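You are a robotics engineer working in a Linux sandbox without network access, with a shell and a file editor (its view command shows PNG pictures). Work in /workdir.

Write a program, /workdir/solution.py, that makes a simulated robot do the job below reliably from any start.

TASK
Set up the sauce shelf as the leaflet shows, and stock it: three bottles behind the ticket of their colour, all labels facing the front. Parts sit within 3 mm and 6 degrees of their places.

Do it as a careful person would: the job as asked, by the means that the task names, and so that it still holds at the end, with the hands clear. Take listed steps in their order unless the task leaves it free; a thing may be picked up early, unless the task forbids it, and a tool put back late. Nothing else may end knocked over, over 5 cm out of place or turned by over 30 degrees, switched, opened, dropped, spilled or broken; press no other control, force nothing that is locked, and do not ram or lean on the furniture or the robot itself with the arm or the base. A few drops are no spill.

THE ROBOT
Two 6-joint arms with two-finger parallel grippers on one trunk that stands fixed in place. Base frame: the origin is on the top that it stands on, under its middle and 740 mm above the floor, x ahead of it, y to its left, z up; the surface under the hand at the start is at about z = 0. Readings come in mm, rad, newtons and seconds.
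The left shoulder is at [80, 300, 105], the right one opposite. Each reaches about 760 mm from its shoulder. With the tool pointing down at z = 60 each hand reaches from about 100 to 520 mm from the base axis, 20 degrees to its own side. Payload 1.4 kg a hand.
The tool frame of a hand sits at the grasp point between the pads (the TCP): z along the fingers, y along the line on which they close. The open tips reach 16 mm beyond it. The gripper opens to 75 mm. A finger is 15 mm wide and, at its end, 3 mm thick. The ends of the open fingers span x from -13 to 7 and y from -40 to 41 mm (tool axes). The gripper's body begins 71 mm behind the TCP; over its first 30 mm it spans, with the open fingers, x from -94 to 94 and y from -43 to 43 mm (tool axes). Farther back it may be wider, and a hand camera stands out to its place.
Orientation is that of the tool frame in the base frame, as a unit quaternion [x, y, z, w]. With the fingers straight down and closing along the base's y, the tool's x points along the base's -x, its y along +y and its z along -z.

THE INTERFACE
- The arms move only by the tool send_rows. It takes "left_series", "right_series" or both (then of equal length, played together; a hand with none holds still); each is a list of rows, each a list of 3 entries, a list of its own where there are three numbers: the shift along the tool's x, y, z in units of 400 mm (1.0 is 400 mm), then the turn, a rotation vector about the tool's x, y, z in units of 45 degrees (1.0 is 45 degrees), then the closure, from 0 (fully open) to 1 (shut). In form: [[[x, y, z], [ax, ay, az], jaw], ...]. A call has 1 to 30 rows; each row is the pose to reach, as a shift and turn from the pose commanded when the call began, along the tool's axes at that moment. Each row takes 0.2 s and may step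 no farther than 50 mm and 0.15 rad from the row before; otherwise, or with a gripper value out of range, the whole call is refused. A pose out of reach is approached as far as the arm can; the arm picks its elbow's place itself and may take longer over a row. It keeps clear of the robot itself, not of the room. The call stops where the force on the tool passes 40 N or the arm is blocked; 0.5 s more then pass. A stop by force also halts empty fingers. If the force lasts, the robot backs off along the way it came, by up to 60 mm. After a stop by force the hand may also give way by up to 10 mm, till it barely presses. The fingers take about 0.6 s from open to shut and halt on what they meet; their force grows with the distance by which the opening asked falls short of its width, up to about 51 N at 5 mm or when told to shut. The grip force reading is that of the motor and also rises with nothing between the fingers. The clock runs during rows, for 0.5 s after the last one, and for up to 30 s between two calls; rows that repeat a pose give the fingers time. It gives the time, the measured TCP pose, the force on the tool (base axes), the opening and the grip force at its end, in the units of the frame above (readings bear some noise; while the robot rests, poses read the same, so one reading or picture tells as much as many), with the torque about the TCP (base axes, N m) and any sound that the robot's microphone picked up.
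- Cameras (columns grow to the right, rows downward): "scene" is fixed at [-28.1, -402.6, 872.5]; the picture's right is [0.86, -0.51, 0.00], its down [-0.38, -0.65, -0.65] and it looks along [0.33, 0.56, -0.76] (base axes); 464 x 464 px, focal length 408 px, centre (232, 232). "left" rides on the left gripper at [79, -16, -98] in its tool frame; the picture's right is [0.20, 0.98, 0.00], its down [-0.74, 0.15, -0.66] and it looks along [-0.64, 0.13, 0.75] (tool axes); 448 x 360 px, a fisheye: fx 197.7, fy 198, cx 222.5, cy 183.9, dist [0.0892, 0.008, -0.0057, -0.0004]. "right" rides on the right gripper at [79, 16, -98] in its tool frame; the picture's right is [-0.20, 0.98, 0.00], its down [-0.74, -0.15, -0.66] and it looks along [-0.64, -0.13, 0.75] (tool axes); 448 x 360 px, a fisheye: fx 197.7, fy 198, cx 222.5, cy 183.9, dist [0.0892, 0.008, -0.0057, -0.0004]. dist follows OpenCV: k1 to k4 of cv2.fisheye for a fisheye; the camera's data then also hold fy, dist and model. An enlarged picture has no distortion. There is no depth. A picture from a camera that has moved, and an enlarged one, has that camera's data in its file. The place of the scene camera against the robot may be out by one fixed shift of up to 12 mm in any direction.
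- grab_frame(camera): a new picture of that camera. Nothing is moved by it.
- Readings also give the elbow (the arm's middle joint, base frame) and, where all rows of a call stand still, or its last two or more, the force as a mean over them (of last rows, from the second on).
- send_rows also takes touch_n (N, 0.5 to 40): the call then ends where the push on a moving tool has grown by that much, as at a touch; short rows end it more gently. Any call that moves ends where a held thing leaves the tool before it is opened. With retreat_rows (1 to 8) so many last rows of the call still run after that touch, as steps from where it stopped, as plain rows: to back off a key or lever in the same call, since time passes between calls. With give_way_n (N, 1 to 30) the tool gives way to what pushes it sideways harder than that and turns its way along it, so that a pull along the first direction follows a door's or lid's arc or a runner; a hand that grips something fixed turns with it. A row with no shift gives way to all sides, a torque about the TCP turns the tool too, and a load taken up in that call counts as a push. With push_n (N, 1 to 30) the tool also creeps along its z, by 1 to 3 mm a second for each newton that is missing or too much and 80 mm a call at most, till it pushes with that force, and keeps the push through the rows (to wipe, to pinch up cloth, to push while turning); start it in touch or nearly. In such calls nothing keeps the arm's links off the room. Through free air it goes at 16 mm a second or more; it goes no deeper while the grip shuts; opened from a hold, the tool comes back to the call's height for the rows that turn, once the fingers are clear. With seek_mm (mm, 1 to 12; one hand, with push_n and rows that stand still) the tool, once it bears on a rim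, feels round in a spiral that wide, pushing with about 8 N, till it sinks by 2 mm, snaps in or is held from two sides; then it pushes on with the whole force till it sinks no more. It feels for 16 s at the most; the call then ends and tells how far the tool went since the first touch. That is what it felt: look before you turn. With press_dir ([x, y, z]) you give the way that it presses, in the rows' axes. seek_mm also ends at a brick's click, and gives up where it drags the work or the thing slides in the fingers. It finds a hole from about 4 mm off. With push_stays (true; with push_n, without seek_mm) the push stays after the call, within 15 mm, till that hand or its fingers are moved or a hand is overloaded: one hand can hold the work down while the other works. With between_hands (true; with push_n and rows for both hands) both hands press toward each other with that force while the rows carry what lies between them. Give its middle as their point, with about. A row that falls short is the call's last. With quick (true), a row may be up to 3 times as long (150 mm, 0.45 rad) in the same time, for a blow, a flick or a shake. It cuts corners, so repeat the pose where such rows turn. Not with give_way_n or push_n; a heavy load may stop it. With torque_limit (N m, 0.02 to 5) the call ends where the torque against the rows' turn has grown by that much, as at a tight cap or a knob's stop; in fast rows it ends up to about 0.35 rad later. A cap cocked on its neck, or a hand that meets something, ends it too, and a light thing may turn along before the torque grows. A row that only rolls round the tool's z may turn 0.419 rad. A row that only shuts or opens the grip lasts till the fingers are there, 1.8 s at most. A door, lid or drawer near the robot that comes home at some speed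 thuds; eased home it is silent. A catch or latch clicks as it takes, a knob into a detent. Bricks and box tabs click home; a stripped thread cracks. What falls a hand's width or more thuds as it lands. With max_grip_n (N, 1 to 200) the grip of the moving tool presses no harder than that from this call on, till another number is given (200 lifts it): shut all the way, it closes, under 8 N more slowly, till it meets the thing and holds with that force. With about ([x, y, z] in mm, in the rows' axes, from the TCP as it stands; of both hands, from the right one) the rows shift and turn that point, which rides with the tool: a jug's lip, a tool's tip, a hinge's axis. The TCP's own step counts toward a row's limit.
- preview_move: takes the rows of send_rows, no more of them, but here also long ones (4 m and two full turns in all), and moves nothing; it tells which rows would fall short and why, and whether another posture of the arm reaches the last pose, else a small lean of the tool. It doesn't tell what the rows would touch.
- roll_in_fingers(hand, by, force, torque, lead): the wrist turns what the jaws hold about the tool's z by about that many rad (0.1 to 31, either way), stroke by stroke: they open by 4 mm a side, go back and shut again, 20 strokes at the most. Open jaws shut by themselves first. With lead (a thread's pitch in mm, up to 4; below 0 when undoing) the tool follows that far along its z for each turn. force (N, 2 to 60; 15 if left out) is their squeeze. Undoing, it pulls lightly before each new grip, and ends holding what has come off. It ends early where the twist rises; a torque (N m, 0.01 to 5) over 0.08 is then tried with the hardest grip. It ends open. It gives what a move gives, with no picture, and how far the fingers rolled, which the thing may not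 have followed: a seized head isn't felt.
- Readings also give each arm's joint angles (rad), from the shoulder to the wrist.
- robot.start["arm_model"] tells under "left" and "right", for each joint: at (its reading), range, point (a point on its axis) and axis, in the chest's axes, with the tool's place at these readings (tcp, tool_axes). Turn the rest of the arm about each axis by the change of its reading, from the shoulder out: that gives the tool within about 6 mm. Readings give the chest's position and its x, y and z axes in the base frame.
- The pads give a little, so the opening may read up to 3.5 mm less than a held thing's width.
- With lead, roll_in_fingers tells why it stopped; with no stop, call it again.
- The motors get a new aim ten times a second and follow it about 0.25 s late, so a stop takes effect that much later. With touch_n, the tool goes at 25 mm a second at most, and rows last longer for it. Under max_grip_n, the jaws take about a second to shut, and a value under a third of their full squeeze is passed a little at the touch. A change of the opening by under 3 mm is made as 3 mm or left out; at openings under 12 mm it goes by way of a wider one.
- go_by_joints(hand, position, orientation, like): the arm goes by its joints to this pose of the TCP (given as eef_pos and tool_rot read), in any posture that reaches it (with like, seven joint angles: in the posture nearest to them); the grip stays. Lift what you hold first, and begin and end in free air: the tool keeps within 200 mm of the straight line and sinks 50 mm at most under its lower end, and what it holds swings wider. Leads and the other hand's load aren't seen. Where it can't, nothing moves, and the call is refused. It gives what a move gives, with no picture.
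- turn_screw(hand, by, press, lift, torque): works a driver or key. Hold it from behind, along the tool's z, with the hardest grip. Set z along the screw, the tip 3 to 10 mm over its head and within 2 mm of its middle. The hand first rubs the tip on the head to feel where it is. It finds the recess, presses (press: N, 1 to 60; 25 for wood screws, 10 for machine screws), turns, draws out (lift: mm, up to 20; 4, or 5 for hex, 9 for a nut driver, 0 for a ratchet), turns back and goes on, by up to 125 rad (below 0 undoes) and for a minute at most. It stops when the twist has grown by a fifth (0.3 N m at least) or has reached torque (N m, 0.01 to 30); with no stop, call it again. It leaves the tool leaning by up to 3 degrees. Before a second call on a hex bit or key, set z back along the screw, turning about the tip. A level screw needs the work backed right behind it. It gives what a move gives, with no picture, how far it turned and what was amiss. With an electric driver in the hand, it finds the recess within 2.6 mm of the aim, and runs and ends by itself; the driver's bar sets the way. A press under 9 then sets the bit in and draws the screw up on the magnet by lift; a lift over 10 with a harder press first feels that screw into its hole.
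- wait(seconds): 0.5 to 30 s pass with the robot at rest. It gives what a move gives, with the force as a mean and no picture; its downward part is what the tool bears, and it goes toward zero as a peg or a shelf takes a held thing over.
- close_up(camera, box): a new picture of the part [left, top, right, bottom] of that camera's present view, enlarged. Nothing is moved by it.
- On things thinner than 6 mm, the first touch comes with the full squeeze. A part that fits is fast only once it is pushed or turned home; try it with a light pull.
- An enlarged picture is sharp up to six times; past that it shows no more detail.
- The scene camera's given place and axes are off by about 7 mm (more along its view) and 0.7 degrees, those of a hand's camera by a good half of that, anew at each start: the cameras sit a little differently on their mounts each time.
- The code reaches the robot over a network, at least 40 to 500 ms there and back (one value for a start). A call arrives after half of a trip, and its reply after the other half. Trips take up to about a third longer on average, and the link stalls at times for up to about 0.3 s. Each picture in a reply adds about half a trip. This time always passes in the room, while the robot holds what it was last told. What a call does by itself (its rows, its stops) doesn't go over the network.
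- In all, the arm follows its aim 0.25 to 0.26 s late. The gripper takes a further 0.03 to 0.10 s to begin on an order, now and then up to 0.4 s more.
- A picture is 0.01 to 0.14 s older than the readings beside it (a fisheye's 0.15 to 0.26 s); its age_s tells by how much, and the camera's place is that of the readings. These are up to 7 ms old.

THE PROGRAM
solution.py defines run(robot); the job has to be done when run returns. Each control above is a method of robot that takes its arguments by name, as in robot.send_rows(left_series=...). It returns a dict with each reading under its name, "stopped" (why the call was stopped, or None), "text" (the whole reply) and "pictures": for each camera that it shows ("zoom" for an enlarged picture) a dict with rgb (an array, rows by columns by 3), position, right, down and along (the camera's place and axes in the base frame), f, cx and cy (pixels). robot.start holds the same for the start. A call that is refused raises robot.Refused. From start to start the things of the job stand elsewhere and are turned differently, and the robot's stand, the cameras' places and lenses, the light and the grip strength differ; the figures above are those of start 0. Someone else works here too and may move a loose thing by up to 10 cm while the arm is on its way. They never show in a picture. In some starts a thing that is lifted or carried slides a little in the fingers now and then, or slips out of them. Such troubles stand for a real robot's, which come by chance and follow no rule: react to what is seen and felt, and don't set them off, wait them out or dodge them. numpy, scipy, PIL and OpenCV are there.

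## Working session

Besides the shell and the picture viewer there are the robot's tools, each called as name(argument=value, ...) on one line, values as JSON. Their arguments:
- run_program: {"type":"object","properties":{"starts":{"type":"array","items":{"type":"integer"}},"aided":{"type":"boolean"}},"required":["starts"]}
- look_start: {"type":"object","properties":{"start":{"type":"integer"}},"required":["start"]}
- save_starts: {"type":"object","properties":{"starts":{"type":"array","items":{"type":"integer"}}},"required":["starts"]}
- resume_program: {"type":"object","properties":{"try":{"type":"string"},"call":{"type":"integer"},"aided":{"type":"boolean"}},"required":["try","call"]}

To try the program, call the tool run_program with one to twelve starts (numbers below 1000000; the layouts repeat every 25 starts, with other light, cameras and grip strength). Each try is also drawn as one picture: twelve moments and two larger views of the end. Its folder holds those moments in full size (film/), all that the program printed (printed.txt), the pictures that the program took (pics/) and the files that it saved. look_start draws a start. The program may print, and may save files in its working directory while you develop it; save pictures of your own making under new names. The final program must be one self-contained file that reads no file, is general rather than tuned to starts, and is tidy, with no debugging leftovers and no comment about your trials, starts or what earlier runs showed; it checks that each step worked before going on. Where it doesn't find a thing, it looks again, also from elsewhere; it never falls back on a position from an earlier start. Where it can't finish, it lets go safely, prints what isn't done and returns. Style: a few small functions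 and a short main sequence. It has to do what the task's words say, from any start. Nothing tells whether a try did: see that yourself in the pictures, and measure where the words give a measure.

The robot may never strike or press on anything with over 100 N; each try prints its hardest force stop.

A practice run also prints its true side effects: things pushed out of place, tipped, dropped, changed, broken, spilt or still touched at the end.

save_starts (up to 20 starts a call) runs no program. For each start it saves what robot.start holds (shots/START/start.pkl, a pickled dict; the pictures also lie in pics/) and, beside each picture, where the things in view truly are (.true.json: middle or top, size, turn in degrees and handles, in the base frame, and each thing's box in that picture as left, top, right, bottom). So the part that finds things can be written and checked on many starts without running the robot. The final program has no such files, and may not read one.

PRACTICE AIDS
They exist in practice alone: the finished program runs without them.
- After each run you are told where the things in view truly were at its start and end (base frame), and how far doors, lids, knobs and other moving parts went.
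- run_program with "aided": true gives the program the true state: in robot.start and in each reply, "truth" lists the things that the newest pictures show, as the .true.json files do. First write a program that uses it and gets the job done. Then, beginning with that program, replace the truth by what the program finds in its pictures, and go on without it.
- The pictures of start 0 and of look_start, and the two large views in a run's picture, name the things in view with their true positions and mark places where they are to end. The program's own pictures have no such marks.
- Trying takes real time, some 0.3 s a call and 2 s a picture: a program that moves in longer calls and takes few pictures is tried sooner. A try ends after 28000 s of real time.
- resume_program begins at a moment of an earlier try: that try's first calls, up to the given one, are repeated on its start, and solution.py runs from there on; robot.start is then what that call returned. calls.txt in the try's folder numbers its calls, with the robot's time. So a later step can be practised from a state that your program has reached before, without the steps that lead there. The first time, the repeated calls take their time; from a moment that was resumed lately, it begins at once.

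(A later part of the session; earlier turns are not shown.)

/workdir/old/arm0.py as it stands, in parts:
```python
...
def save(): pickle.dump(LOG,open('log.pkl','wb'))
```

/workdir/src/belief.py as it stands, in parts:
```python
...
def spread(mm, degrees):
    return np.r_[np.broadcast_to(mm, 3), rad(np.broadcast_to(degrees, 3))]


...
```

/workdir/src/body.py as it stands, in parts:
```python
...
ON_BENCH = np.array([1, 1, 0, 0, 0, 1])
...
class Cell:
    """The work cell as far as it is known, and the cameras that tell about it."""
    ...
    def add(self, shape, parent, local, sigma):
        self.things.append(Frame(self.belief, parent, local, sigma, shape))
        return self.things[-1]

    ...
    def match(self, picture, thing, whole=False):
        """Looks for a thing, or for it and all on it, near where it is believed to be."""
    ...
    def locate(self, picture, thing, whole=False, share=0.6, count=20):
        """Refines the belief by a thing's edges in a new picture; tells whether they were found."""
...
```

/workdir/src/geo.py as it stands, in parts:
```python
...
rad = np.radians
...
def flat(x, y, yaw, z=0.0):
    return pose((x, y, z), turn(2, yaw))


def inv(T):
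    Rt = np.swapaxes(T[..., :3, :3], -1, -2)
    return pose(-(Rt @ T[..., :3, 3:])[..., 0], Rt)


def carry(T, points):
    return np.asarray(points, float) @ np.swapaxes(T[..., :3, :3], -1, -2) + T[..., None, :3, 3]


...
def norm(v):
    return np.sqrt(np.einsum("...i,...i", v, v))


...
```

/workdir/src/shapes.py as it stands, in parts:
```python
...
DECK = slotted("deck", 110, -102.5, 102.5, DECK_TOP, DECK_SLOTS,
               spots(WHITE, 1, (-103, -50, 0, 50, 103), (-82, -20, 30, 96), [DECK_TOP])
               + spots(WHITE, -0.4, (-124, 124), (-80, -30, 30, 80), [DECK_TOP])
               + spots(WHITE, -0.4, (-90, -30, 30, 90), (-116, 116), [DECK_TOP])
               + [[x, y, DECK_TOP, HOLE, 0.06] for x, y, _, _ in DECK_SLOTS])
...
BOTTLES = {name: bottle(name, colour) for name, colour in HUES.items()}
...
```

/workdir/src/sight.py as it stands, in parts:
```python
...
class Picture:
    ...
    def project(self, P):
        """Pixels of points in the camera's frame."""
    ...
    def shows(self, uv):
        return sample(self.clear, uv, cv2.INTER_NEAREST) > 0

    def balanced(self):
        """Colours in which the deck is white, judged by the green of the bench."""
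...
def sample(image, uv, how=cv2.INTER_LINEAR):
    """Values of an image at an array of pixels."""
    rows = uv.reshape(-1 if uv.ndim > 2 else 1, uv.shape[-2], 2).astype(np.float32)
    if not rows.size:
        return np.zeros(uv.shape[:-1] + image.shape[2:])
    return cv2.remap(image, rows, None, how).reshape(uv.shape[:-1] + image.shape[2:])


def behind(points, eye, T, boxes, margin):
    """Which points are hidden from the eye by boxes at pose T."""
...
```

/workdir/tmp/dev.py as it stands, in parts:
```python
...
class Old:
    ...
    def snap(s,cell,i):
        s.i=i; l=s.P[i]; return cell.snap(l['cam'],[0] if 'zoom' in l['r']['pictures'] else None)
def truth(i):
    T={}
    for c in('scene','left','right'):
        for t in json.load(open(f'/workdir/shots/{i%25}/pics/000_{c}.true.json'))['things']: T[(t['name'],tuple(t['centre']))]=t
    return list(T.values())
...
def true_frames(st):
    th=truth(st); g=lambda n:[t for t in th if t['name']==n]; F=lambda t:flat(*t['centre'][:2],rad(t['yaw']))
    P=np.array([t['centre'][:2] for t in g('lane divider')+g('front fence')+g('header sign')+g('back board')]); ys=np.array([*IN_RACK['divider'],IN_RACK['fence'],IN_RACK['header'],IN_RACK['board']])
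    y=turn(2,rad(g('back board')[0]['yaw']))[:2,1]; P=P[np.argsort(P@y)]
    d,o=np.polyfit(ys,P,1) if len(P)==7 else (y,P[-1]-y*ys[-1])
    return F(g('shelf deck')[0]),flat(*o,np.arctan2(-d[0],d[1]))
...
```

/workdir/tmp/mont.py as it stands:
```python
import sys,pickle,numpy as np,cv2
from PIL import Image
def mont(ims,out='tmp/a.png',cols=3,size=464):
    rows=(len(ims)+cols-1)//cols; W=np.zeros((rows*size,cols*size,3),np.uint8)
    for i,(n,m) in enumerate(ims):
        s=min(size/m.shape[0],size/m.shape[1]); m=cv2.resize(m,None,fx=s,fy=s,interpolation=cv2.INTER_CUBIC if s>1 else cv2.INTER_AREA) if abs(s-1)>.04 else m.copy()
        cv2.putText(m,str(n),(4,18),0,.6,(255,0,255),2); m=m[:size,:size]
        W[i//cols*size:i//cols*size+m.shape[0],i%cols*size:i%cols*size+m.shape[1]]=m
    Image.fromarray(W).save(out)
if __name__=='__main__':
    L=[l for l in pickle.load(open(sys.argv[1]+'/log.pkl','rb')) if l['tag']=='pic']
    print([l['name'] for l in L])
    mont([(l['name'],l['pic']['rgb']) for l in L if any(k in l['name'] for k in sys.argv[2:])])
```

View /workdir/tmp/a.png

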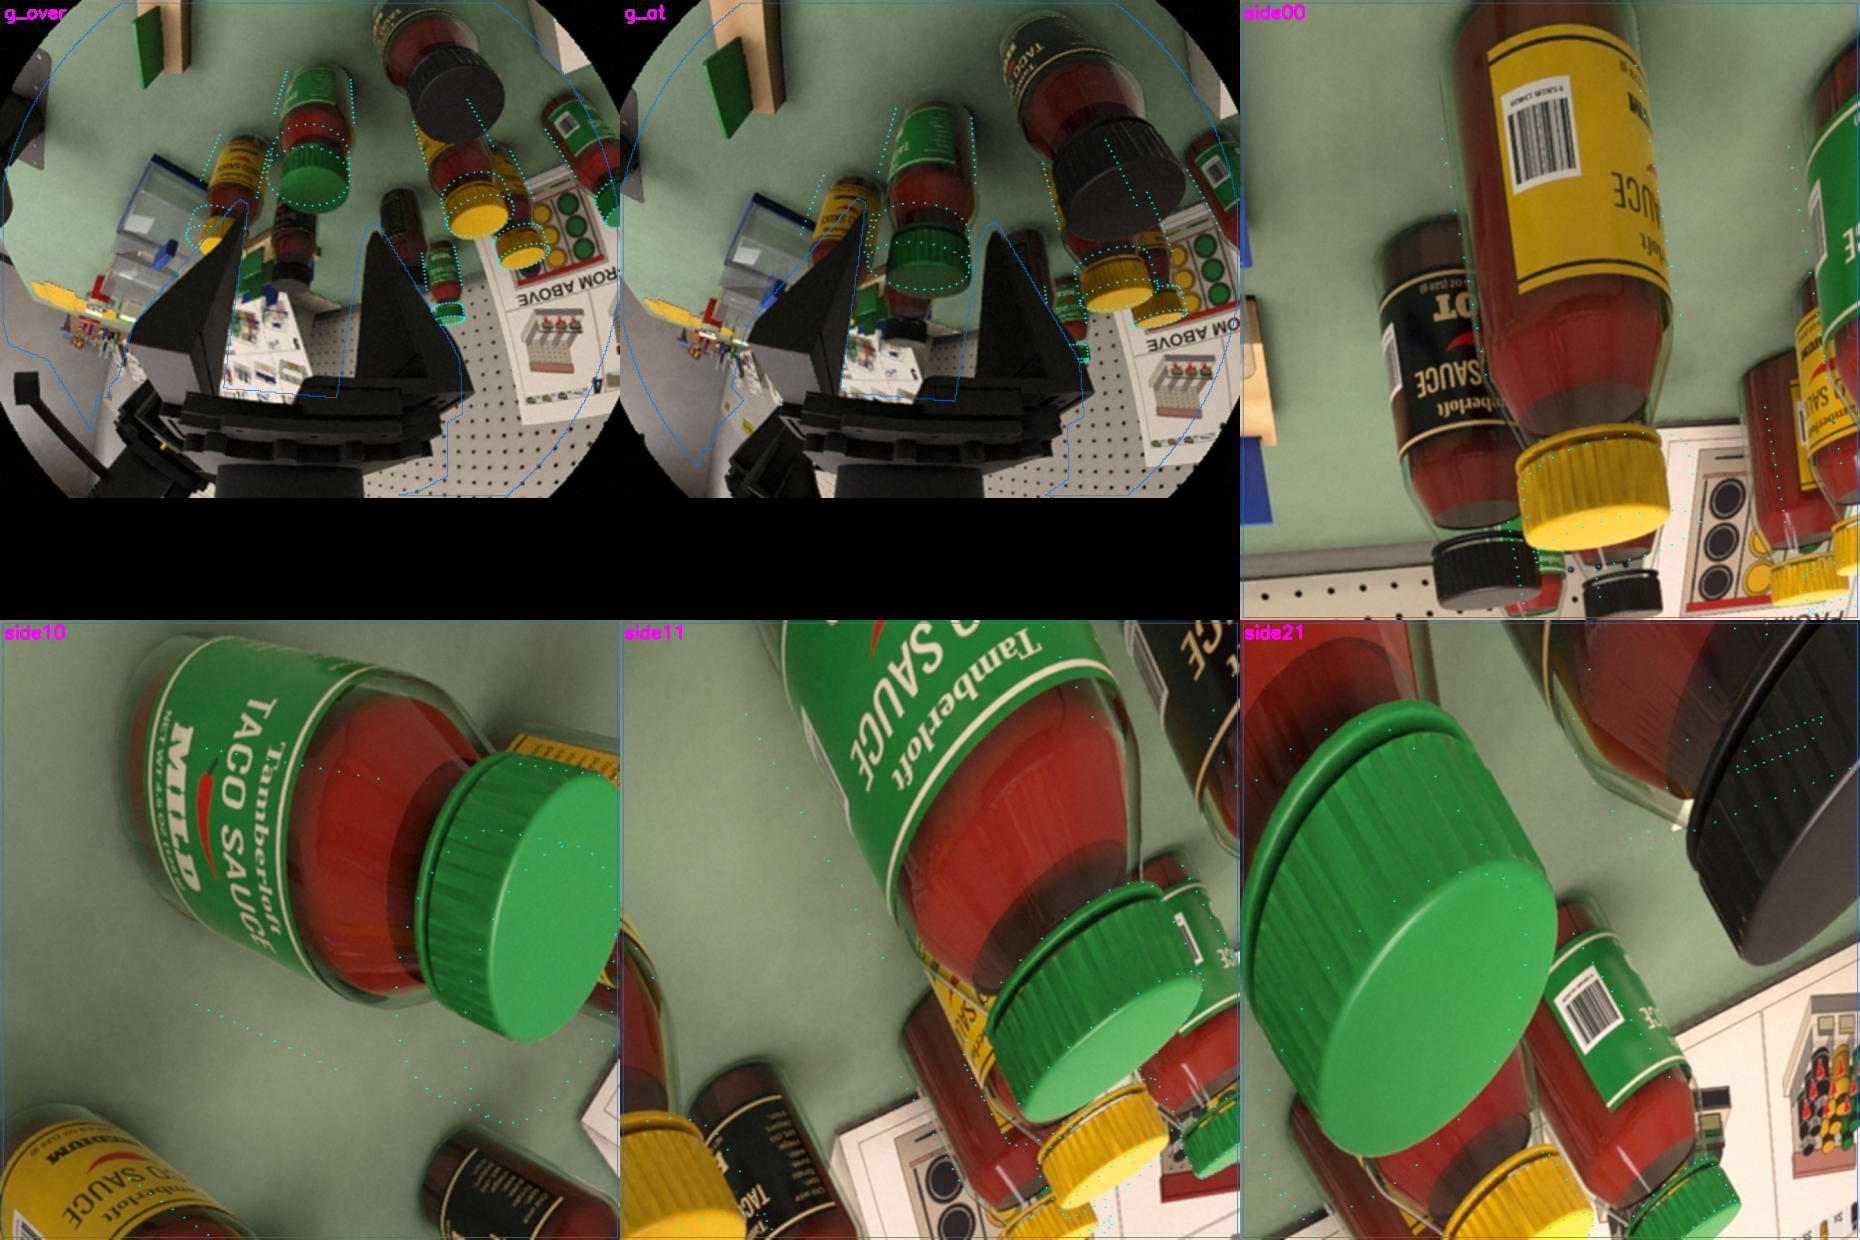

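```bash
cd /workdir && cat > tmp/p9.py <<'E'
from dev import *
import shapes
data=[]
A=rad(np.arange(-180,180,2.)); Z=np.arange(120,0,-1.)
acc={c:[] for c in('green','yellow')}; side={c:[] for c in acc}
for st in (3,7,9,11,12,15,20,22):
    R=Old(f'011_start{st}',st); cell=Cell(R); D,K=true_frames(st)
    deck=cell.add(DECK,None,D,ON_BENCH*spread(.5,.3))
    for i,l in enumerate(R.P):
        if l['name']=='cal': cell.locate(R.snap(cell,i),deck)
    B=[cell.add(BOTTLES['green' if 'mild' in t['name'] else 'yellow'],None,flat(*t['centre'][:2],rad(t['yaw'])),ON_BENCH*spread(1,0)) for t in truth(st) if 'bottle' in t['name']]
    for i,l in enumerate(R.P):
        if l['cam']=='scene': continue
        p=R.snap(cell,i); cell.locate(p,deck,count=60)
        for b in B:
            eye=(inv(b.T)@p.T)[:3,3]
            if norm(eye-[0,0,60])>400: continue
            m=cell.match(p,b)
            if m.count<40: continue
            cell.locate(p,b); C=inv(p.T)@b.T; eye=inv(C)[:3,3]
            data.append(m.share); c=b.shape.name.split()[0]
            r=np.interp(Z,[0,75,98,120],[25,25,21.5,21.3])
            P=np.stack([r[:,None]*np.sin(A),-r[:,None]*np.cos(A),Z[:,None]+0*A],-1); n=P*[1,1,0]/r[:,None,None]; v=eye-P; v/=norm(v)[...,None]
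            uv=p.project(carry(C,P)); ok=((n*v).sum(-1)>.3)&p.shows(uv)
            for o in B:
                if o is not b: ok&=~behind(P.reshape(-1,3),eye,inv(b.T)@o.T,o.shape.boxes,2).reshape(ok.shape)
            acc[c].append(np.where(ok[...,None],sample(p.balanced(),uv),np.nan).astype(np.float32))
print(np.percentile(data,[5,25,50,75]),len(data))
import warnings; warnings.simplefilter('ignore')
ims=[np.nan_to_num(np.nanmedian(acc[c],0)) for c in acc]
W=np.vstack(ims); W=cv2.resize(np.uint8(np.clip(W*300,0,255)),None,fx=8,fy=4,interpolation=cv2.INTER_CUBIC)
for a in range(0,1440,120): W[::6,a]=255
for k in (0,1):
    for z in range(0,120,10): W[k*480+z*4,::8]=255
Image.fromarray(W).save('tmp/a.png'); pickle.dump(ims,open('tmp/label.pkl','wb'))
E
python3 tmp/p9.py
```

```text
[0.32 0.44 0.55 0.63] 195
```

View /workdir/tmp/a.png

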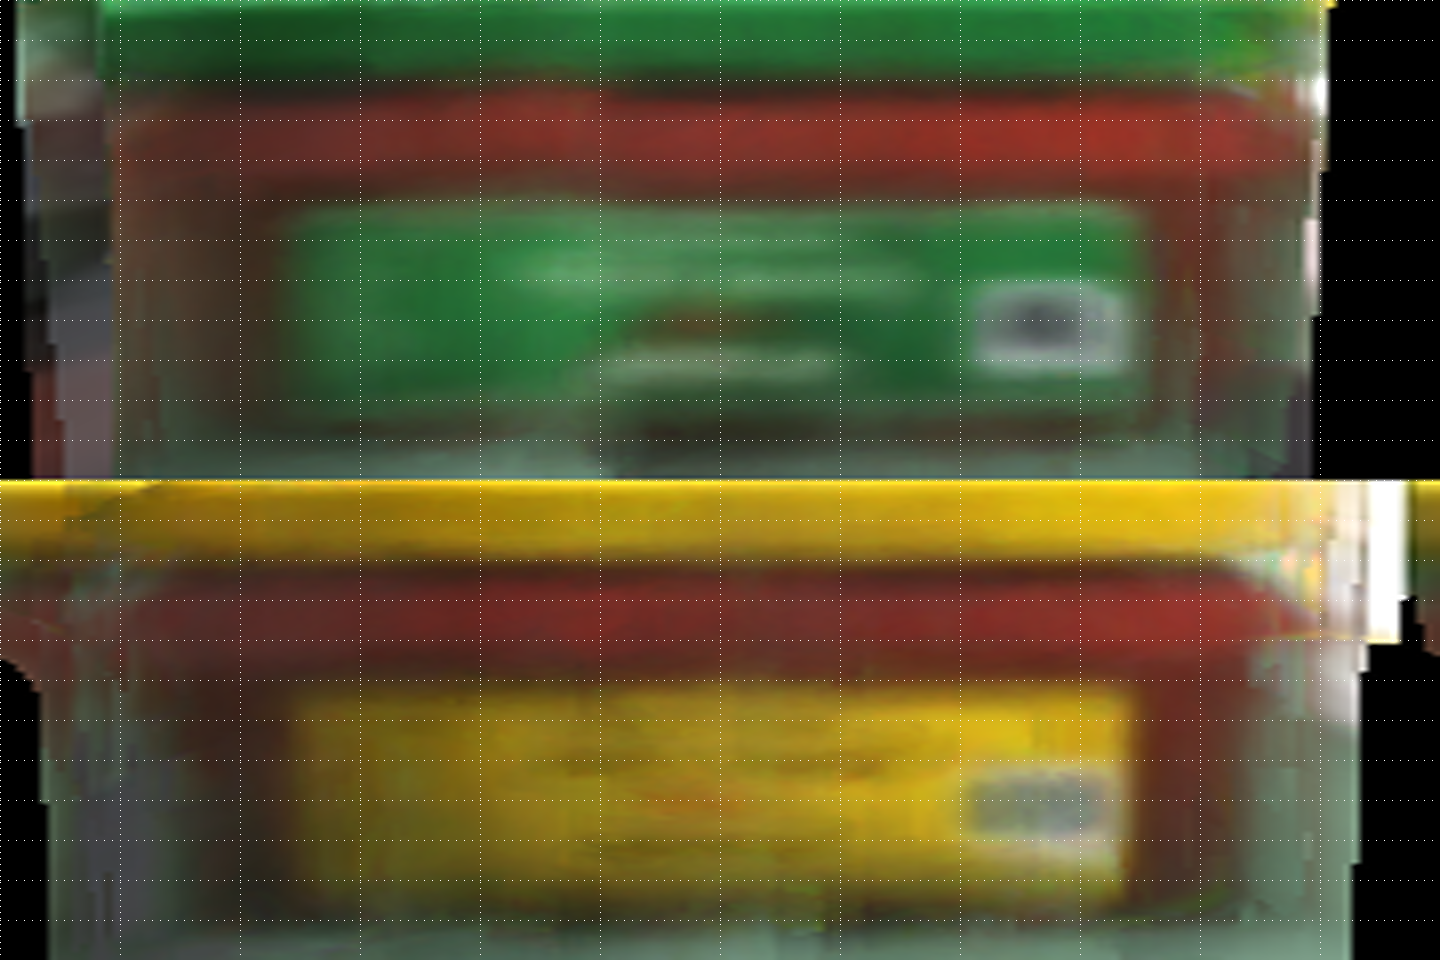

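```bash
cd /workdir && ls && wc -l src/*.py && cat src/geo.py
```

```text
old
pics
runs
shots
solution.py
src
start0
tmp
   70 src/belief.py
  165 src/body.py
  154 src/geo.py
  142 src/shapes.py
  250 src/sight.py
  781 total
import itertools
from collections import namedtuple

import cv2
import numpy as np
from scipy.spatial.transform import Rotation

rad = np.radians


def turn(axis, angle):
    """Rotation matrices about base axis 0, 1 or 2; the angle may be an array."""
    angle = np.asarray(angle, float)
    out = np.zeros(angle.shape + (3, 3))
    i, j = (axis + 1) % 3, (axis + 2) % 3
    out[..., axis, axis] = 1
    out[..., i, i] = out[..., j, j] = np.cos(angle)
    out[..., j, i] = np.sin(angle)
    out[..., i, j] = -np.sin(angle)
    return out


def pose(p=(0, 0, 0), R=np.eye(3)):
    p, R = np.asarray(p, float), np.asarray(R, float)
    T = np.zeros(np.broadcast_shapes(p.shape[:-1], R.shape[:-2]) + (4, 4))
    T[..., :3, :3], T[..., :3, 3], T[..., 3, 3] = R, p, 1
    return T


def flat(x, y, yaw, z=0.0):
    return pose((x, y, z), turn(2, yaw))


def inv(T):
    Rt = np.swapaxes(T[..., :3, :3], -1, -2)
    return pose(-(Rt @ T[..., :3, 3:])[..., 0], Rt)


def carry(T, points):
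    return np.asarray(points, float) @ np.swapaxes(T[..., :3, :3], -1, -2) + T[..., None, :3, 3]


def at(T, point):
    return T[..., :3, :3] @ np.asarray(point, float) + T[..., :3, 3]


def twist(x):
    return pose(x[:3], Rotation.from_rotvec(x[3:6]).as_matrix())


def untwist(T):
    return np.r_[T[:3, 3], Rotation.from_matrix(T[:3, :3]).as_rotvec()]


def yaw_of(T):
    return np.arctan2(T[..., 1, 0], T[..., 0, 0])


def wrap(angle):
    return (angle + np.pi) % (2 * np.pi) - np.pi


def norm(v):
    return np.sqrt(np.einsum("...i,...i", v, v))


def ramp(value, zero, one):
    return np.clip((value - zero) / (one - zero), 0, 1)


def raised(T, height):
    return pose((0, 0, height)) @ T


def small_steps(T, others, size):
    """Twists, in the axes of T and per unit of size, to poses that are very near T."""
    D = inv(T) @ others
    return np.vstack([D[:, :3, 3].T, D[:, 2, 1], D[:, 0, 2], D[:, 1, 0]]) / size


def adjoint(T):
    """Turns a twist in the axes of T into one in the axes that T is given in."""
    out = np.zeros((6, 6))
    out[:3, :3] = out[3:, 3:] = T[:3, :3]
    out[:3, 3:] = np.cross(T[:3, 3], T[:3, :3].T).T
    return out


DOWN = np.diag([-1.0, 1.0, -1.0])
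BASE = {"left": np.array([60.0, 300.0, 0.0]), "right": np.array([60.0, -300.0, 0.0])}
SHOULDER = np.array([20.0, 0.0, 105.0])
UPPER, FORE, WRIST = 264.0, np.array([245.0, 0.0, 60.0]), 74.0
TCP_FROM_WRIST = np.array([44.0, 0.0, 166.3])
LOW = np.array([-2.58, -1.535, 0.035, -1.535, -1.535, -2.059])
HIGH = np.array([2.58, 2.059, 3.054, 1.535, 1.535, 2.059])


def joints_of(side, read):
    s = -1 if side == "left" else 1
    return np.array([s * read[0], read[1], read[3], read[4], s * (np.pi / 2 - read[5]), -s * read[6]])


def joints_to(side, q):
    s = -1 if side == "left" else 1
    return [s * q[0], q[1], 0.0, q[2], q[3], np.pi / 2 - s * q[4], -s * q[5]]


def chain(side, q):
    """Tool pose and the points of shoulder, elbow, wrist pitch, wrist centre and wrist motor."""
    q = np.asarray(q, float)
    pan = turn(2, q[..., 0])
    pitch = pan @ turn(1, q[..., 1] + q[..., 2] + q[..., 3] - np.pi)
    shoulder = BASE[side] + pan @ SHOULDER
    elbow = shoulder + (pan @ turn(1, q[..., 1]))[..., 2] * UPPER
    fore = elbow + pan @ turn(1, q[..., 1] + q[..., 2] - np.pi / 2) @ FORE
    wrist = fore - pitch[..., 2] * WRIST
    R = pitch @ turn(0, q[..., 4]) @ turn(2, q[..., 5]) @ DOWN
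    points = np.stack([shoulder, elbow, fore, wrist, wrist + 68 * pitch[..., 0]], -2)
    return pose(wrist + R @ TCP_FROM_WRIST, R), points


def fk(side, q):
    return chain(side, q)[0]


def jacobian(side, q):
    """Twist of the tool, in its own axes, per radian of each joint."""
    return small_steps(fk(side, q), fk(side, q + 1e-5 * np.eye(6)), 1e-5)


def ik(side, T):
    """Joint angles for tool poses, and how far (rad) they stay from the arm's limits."""
    R = T[..., :3, :3]
    w = T[..., :3, 3] - R @ TCP_FROM_WRIST - BASE[side]
    pan = np.arctan2(w[..., 1], w[..., 0])
    M = turn(2, -pan) @ R @ DOWN
    pitch = np.arctan2(M[..., 0, 2], M[..., 2, 2])
    yaw = -np.arcsin(np.clip(M[..., 1, 2], -1, 1))
    roll = np.arctan2(M[..., 1, 0], M[..., 1, 1])
    r = np.hypot(w[..., 0], w[..., 1]) - SHOULDER[0] + WRIST * np.sin(pitch)
    z = w[..., 2] - SHOULDER[2] + WRIST * np.cos(pitch)
    fore = np.linalg.norm(FORE)
    c = (r * r + z * z - UPPER ** 2 - fore ** 2) / (2 * UPPER * fore)
    bend = np.arccos(np.clip(c, -1, 1))
    lift = np.arctan2(r, z) - np.arctan2(fore * np.sin(bend), UPPER + fore * np.cos(bend))
    elbow = bend + np.arctan2(FORE[2], FORE[0])
    q = np.stack([pan, lift, elbow, pitch + np.pi - lift - elbow, yaw, roll], -1)
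    margin = np.minimum(q - LOW, HIGH - q).min(-1)
    return q, np.minimum(margin, np.where(c < 1, 0.5 * (bend - 0.3), 0.85 - c))


def tool_axes(heading, lean):
    """Fingers down, leaning ahead along the heading; the camera is behind them."""
    return turn(2, heading) @ turn(1, -np.asarray(lean, float)) @ DOWN
```

```bash
cd /workdir && cat src/shapes.py src/belief.py
```

```text
from geo import *

# A shape has boxes (middle, half size, corner radius) that fill it, samples of its edges
# (point, direction, two face normals, kind) and spots (point, colour, weight) of known colour.
Shape = namedtuple("Shape", "name boxes edges spots")
SHARP, SMOOTH, RIM = 0, 1, 2
WHITE, WOOD, RED, DARK, GREEN, YELLOW, BENCH, HOLE = range(8)
UP = np.array([0.0, 0.0, 1.0])


def box(low, high, radius=0.0):
    return [*np.add(low, high) / 2, *np.subtract(high, low) / 2, radius]


def spots(colour, weight, xs, ys, zs):
    points = list(itertools.product(xs, ys, zs))
    return [[*p, colour, weight / len(points)] for p in points]


def edge(a, b, n1, n2, kind, step):
    length = norm(b - a)
    count = max(1, round(length / step))
    return [[*(a + (b - a) * (i + 0.5) / count), *(b - a) / length, *n1, *n2, kind] for i in range(count)]


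def prism(corners, low, high, step, axes=np.eye(3)):
    """Edges of an anticlockwise outline that is drawn out along the third of the axes."""
    points, along = np.asarray(corners, float) @ axes[:2], axes[2]
    sides = np.roll(points, -1, 0) - points
    normals = np.cross(sides / norm(sides)[:, None], along)
    rows = []
    for a, side, n, before in zip(points, sides, normals, np.roll(normals, 1, 0)):
        rows += edge(a + low * along, a + side + low * along, n, -along, SHARP, step)
        rows += edge(a + high * along, a + side + high * along, n, along, SHARP, step)
        if np.cross(before, n) @ along > 0:
            kind = SMOOTH if before @ n > 0.8 else SHARP
            rows += edge(a + low * along, a + high * along, before, n, kind, min(step, (high - low) / 2))
    return rows


def rectangle(x0, y0, x1, y1):
    return [(x0, y0), (x1, y0), (x1, y1), (x0, y1)]


def arc(x, y, radius, angles):
    return [(x + radius * np.cos(a), y + radius * np.sin(a)) for a in rad(angles)]


def slotted(name, x, y0, y1, top, slots, colours):
    """A block with slots (x, y, length, width) in its top."""
    edges = prism(rectangle(-x, y0, x, y1), 0, top, 9)
    for sx, sy, length, width in slots:
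        rim = np.c_[rectangle(sx - length / 2, sy - width / 2, sx + length / 2, sy + width / 2), [top] * 4]
        for a, b in zip(rim, np.roll(rim, -1, 0)):
            edges += edge(a, b, UP, np.cross(b - a, UP) / norm(b - a), RIM, max(3.5, norm(b - a) / 10))
    return Shape(name, np.array([box((-x, y0, 0), (x, y1, top))]), np.array(edges), np.array(colours))


UPRIGHT = np.array([[1.0, 0, 0], [0, 0, 1], [0, -1, 0]])


def plate(name, half, thick, height, tabs, tab_half, tab, colours, corner=0.0, rail=0.0):
    """An upright plate; its origin is in the middle of the edge that it rests on."""
    foot = [(x + dx * tab_half, -dz * tab) for x in tabs for dx, dz in ((-1, 0), (-1, 1), (1, 1), (1, 0))]
    top = [(half, height - rail), (-half, height - rail)]
    if corner:
        top = arc(half - corner, height - corner, corner, [0, 22, 45, 68, 90])
        top += [(-x, z) for x, z in top[::-1]]
    edges = prism([(-half, 0)] + foot + [(half, 0)] + top, -thick / 2, thick / 2, min(6, half / 8), UPRIGHT)
    edges = [e for e in edges if (e[2] > 3 - tab or not tab) and not (rail and e[2] >= height - rail)]
    if rail:
        edges += prism(rectangle(-half, height - rail, half, height), -2, 2, 6, UPRIGHT)
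    boxes = [box((-half, -thick / 2, 0), (half, thick / 2, height))]
    boxes += [box((x - tab_half, -thick / 2, -tab), (x + tab_half, thick / 2, 0)) for x in tabs]
    return Shape(name, np.array(boxes), np.array(edges), np.array(colours))


def ticket(name, colour):
    colours = spots(colour, 1, (-18, -6, 6, 18), [0], [31]) + spots(WHITE, 0.5, (-17, -11), [-1.5], [20, 24])
    return plate(name + " ticket", 24, 3, 32, [0], 12, 14, colours)


def bottle(name, colour):
    around = np.arange(0, 360, 12)
    body = [e for e in prism(arc(0, 0, 25, around), 6, 72, 6) if e[12] == SMOOTH]
    edges = body + prism(arc(0, 0, CAP_RADIUS, around), 100, 118, 4.5)
    colours = spots(colour, 1, (-11, 0, 11), (-11, 0, 11), [118]) + spots(RED, 0.3, [0], [0], (70, 78))
    colours += [[x, y, 118, colour, -0.08] for x, y in arc(0, 0, 30, np.arange(0, 360, 30))]
    boxes = [box((-25, -25, 0), (25, 25, 90), 25), box((-21.5, -21.5, 90), (21.5, 21.5, 118), 21.5)]
    return Shape(name + " bottle", np.array(boxes), np.array(edges), np.array(colours))


def leaflet():
    slope = pose(R=turn(0, -LEAFLET_LEAN))
    edges = prism(rectangle(-210, 0, 210, 297), -1, 1, 15, UPRIGHT @ slope[:3, :3].T)
    printed = spots(WHITE, 1, np.linspace(-200, 200, 9), [0], (10, 135, 288))
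    printed += spots(WHITE, 0.5, (-200, -100, 48, 200), [0], (40, 100, 170))
    printed += spots(GREEN, 0.2, [92], [0], (45, 70, 95)) + spots(YELLOW, 0.2, [124], [0], (45, 70, 95))
    colours = [[*at(slope, s[:3]), *s[3:]] for s in printed]
    colours += spots(WHITE, -1, np.linspace(-200, 200, 9), [-14], [0])
    colours += spots(BENCH, 0.3, (-228, 228), (5, 25), [0])
    steps = np.linspace(0, 297, 11)[:, None] * slope[:3, 2]
    boxes = [box((-212, a[1], 0), (212, 200, b[2])) for a, b in zip(steps, steps[1:])]
    return Shape("leaflet", np.array(boxes), np.array(edges), np.array(colours))


CAP_RADIUS, LEAFLET_LEAN = 21.3, rad(35)
DECK_TOP, RACK_TOP, HOLDER_TOP, POCKET = 36.0, 33.0, 21.0, 25.0
LANES = {"green": -64.0, "yellow": 0.0, "black": 64.0}
HUES = {"green": GREEN, "yellow": YELLOW, "black": DARK}
DIVIDER_X, DIVIDER_Y, BOARD_Y, FENCE_Y, TICKET_Y = (-96.0, -32.0, 32.0, 96.0), 7.5, 88.7, -73.0, -92.3
ROWS_Y = (59.5, 7.5, -44.5)
IN_RACK = {"divider": (-112.0, -78.0, -44.0, -10.0), "fence": 24.5, "header": 65.5, "board": 109.5}
IN_HOLDER = (-78.0, 0.0, 78.0)

DECK_SLOTS = ([(x, DIVIDER_Y + y, 4, 15) for x in DIVIDER_X for y in (-50, 50)]
              + [(x, y, *size) for x in (-64, 64) for y, size in ((BOARD_Y, (33, 6)), (FENCE_Y, (17, 4)))]
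              + [(x, TICKET_Y, 25, 4) for x in LANES.values()])
DECK = slotted("deck", 110, -102.5, 102.5, DECK_TOP, DECK_SLOTS,
               spots(WHITE, 1, (-103, -50, 0, 50, 103), (-82, -20, 30, 96), [DECK_TOP])
               + spots(WHITE, -0.4, (-124, 124), (-80, -30, 30, 80), [DECK_TOP])
               + spots(WHITE, -0.4, (-90, -30, 30, 90), (-116, 116), [DECK_TOP])
               + [[x, y, DECK_TOP, HOLE, 0.06] for x, y, _, _ in DECK_SLOTS])
RACK = slotted("rack", 109.3, -126, 125, RACK_TOP,
               [(x, y, 15, 4) for x in (-50, 50) for y in IN_RACK["divider"]]
               + [(x, IN_RACK[part], *size) for x in (-64, 64) for part, size in (("fence", (17, 4)), ("board", (33, 6)))]
               + [(0, IN_RACK["header"], 205, 13)],
               spots(WOOD, 1, (-102, 102), (-118, -80, -40, 0, 88, 118), [RACK_TOP])
               + spots(WOOD, 0.3, (-50, 0, 50), [-120], [RACK_TOP])
               + spots(WOOD, -0.5, (-135, 135), (-110, -50, 10, 70), [16])
               + spots(WOOD, -0.3, (-80, 0, 80), [-150], [16]))
HOLDER = slotted("ticket holder", 113, -16, 16, HOLDER_TOP, [(x, 0, 25, 4) for x in IN_HOLDER],
                 spots(WOOD, 1, (-107, -45, -33, 33, 45, 107), (-9, 0, 9), [HOLDER_TOP])
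                 + spots(BENCH, 0.6, (-100, -39, 39, 100), (-40, 40), [10])
                 + spots(BENCH, 0.3, (-130, 130), [0], [10]))
DIVIDER = plate("divider", 76, 3, 44, (-50, 50), 7, 14, spots(DARK, 0.2, (-65, -30, 0, 30, 65), [0], (15, 35)), corner=10)
FENCE = plate("fence", 100, 3, 38, (-64, 64), 8, 14, spots(RED, 0.2, (-90, -45, 0, 45, 90), [0], [36]), rail=5)
BOARD = plate("board", 97, 5, 148, (-64, 64), 16, 26, spots(BENCH, -0.3, (-85, 0, 85), [0], (60, 135)))
HEADER = plate("header", 102, 12, 50, [], 0, 0, spots(RED, 0.5, (-92, -45, 0, 45, 92), [0], [48]))
TICKETS = {name: ticket(name, colour) for name, colour in HUES.items()}
BOTTLES = {name: bottle(name, colour) for name, colour in HUES.items()}
LEAFLET = leaflet()
from shapes import *


def spread(mm, degrees):
    return np.r_[np.broadcast_to(mm, 3), rad(np.broadcast_to(degrees, 3))]


class Belief:
    """One Kalman filter for all that is uncertain: joint errors, camera mounts and the things' poses."""

    def __init__(self):
        self.x, self.P = np.zeros(0), np.zeros((0, 0))

    def add(self, sigma):
        part = slice(len(self.x), len(self.x) + len(sigma))
        self.x, self.P = np.pad(self.x, (0, len(sigma))), np.pad(self.P, (0, len(sigma)))
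        self.fade(part, 0.0, sigma)
        return part

    def fade(self, part, keep, sigma):
        """Keeps this share of what is known of a part, and adds new doubt."""
        self.x[part] *= keep
        self.P[part] *= keep
        self.P[:, part] *= keep
        self.P[part, part] += np.diag(np.square(sigma))

    def between(self, viewer, thing):
        """The thing's pose in the viewer's frame, and its twist per unit of the state."""
        T = thing.T
        return inv(viewer.T) @ T, adjoint(inv(T)) @ (thing.screws() - viewer.screws())

    def update(self, viewer, thing, C, H, b):
        """Takes in a measurement: information H and gradient b of the pose near C."""
        start = self.x.copy()
        for _ in range(3):
            now, A = self.between(viewer, thing)
            off = untwist(inv(C) @ now) + A @ (start - self.x)
            gain = self.P @ A.T @ np.linalg.inv(np.eye(6) + H @ A @ self.P @ A.T)
            self.x = start + gain @ (b - H @ off)
        self.P = self.P - gain @ H @ A @ self.P
        self.P = (self.P + self.P.T) / 2


class Frame:
    """A pose on a parent frame (None is the bench), with a correction kept in the belief."""

    def __init__(self, belief, parent, local, sigma, shape=None):
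        self.belief, self.shape, self.part = belief, shape, belief.add(sigma)
        self.parent, self.local = parent, local

    def put(self, parent, local, sigma):
        self.parent, self.local = parent, local
        self.belief.fade(self.part, 0.0, sigma)

    def doubt(self, sigma):
        self.put(self.parent, self.on_parent, sigma)

    @property
    def on_parent(self):
        return self.local @ twist(self.belief.x[self.part])

    @property
    def T(self):
        return self.parent.T @ self.on_parent if self.parent else self.on_parent

    def screws(self):
        S = self.parent.screws() if self.parent else np.zeros((6, len(self.belief.x)))
        S[:, self.part] = adjoint(self.T)
        S[:3, self.part][:, :3] = (self.parent.T @ self.local if self.parent else self.local)[:3, :3]
        return S
```

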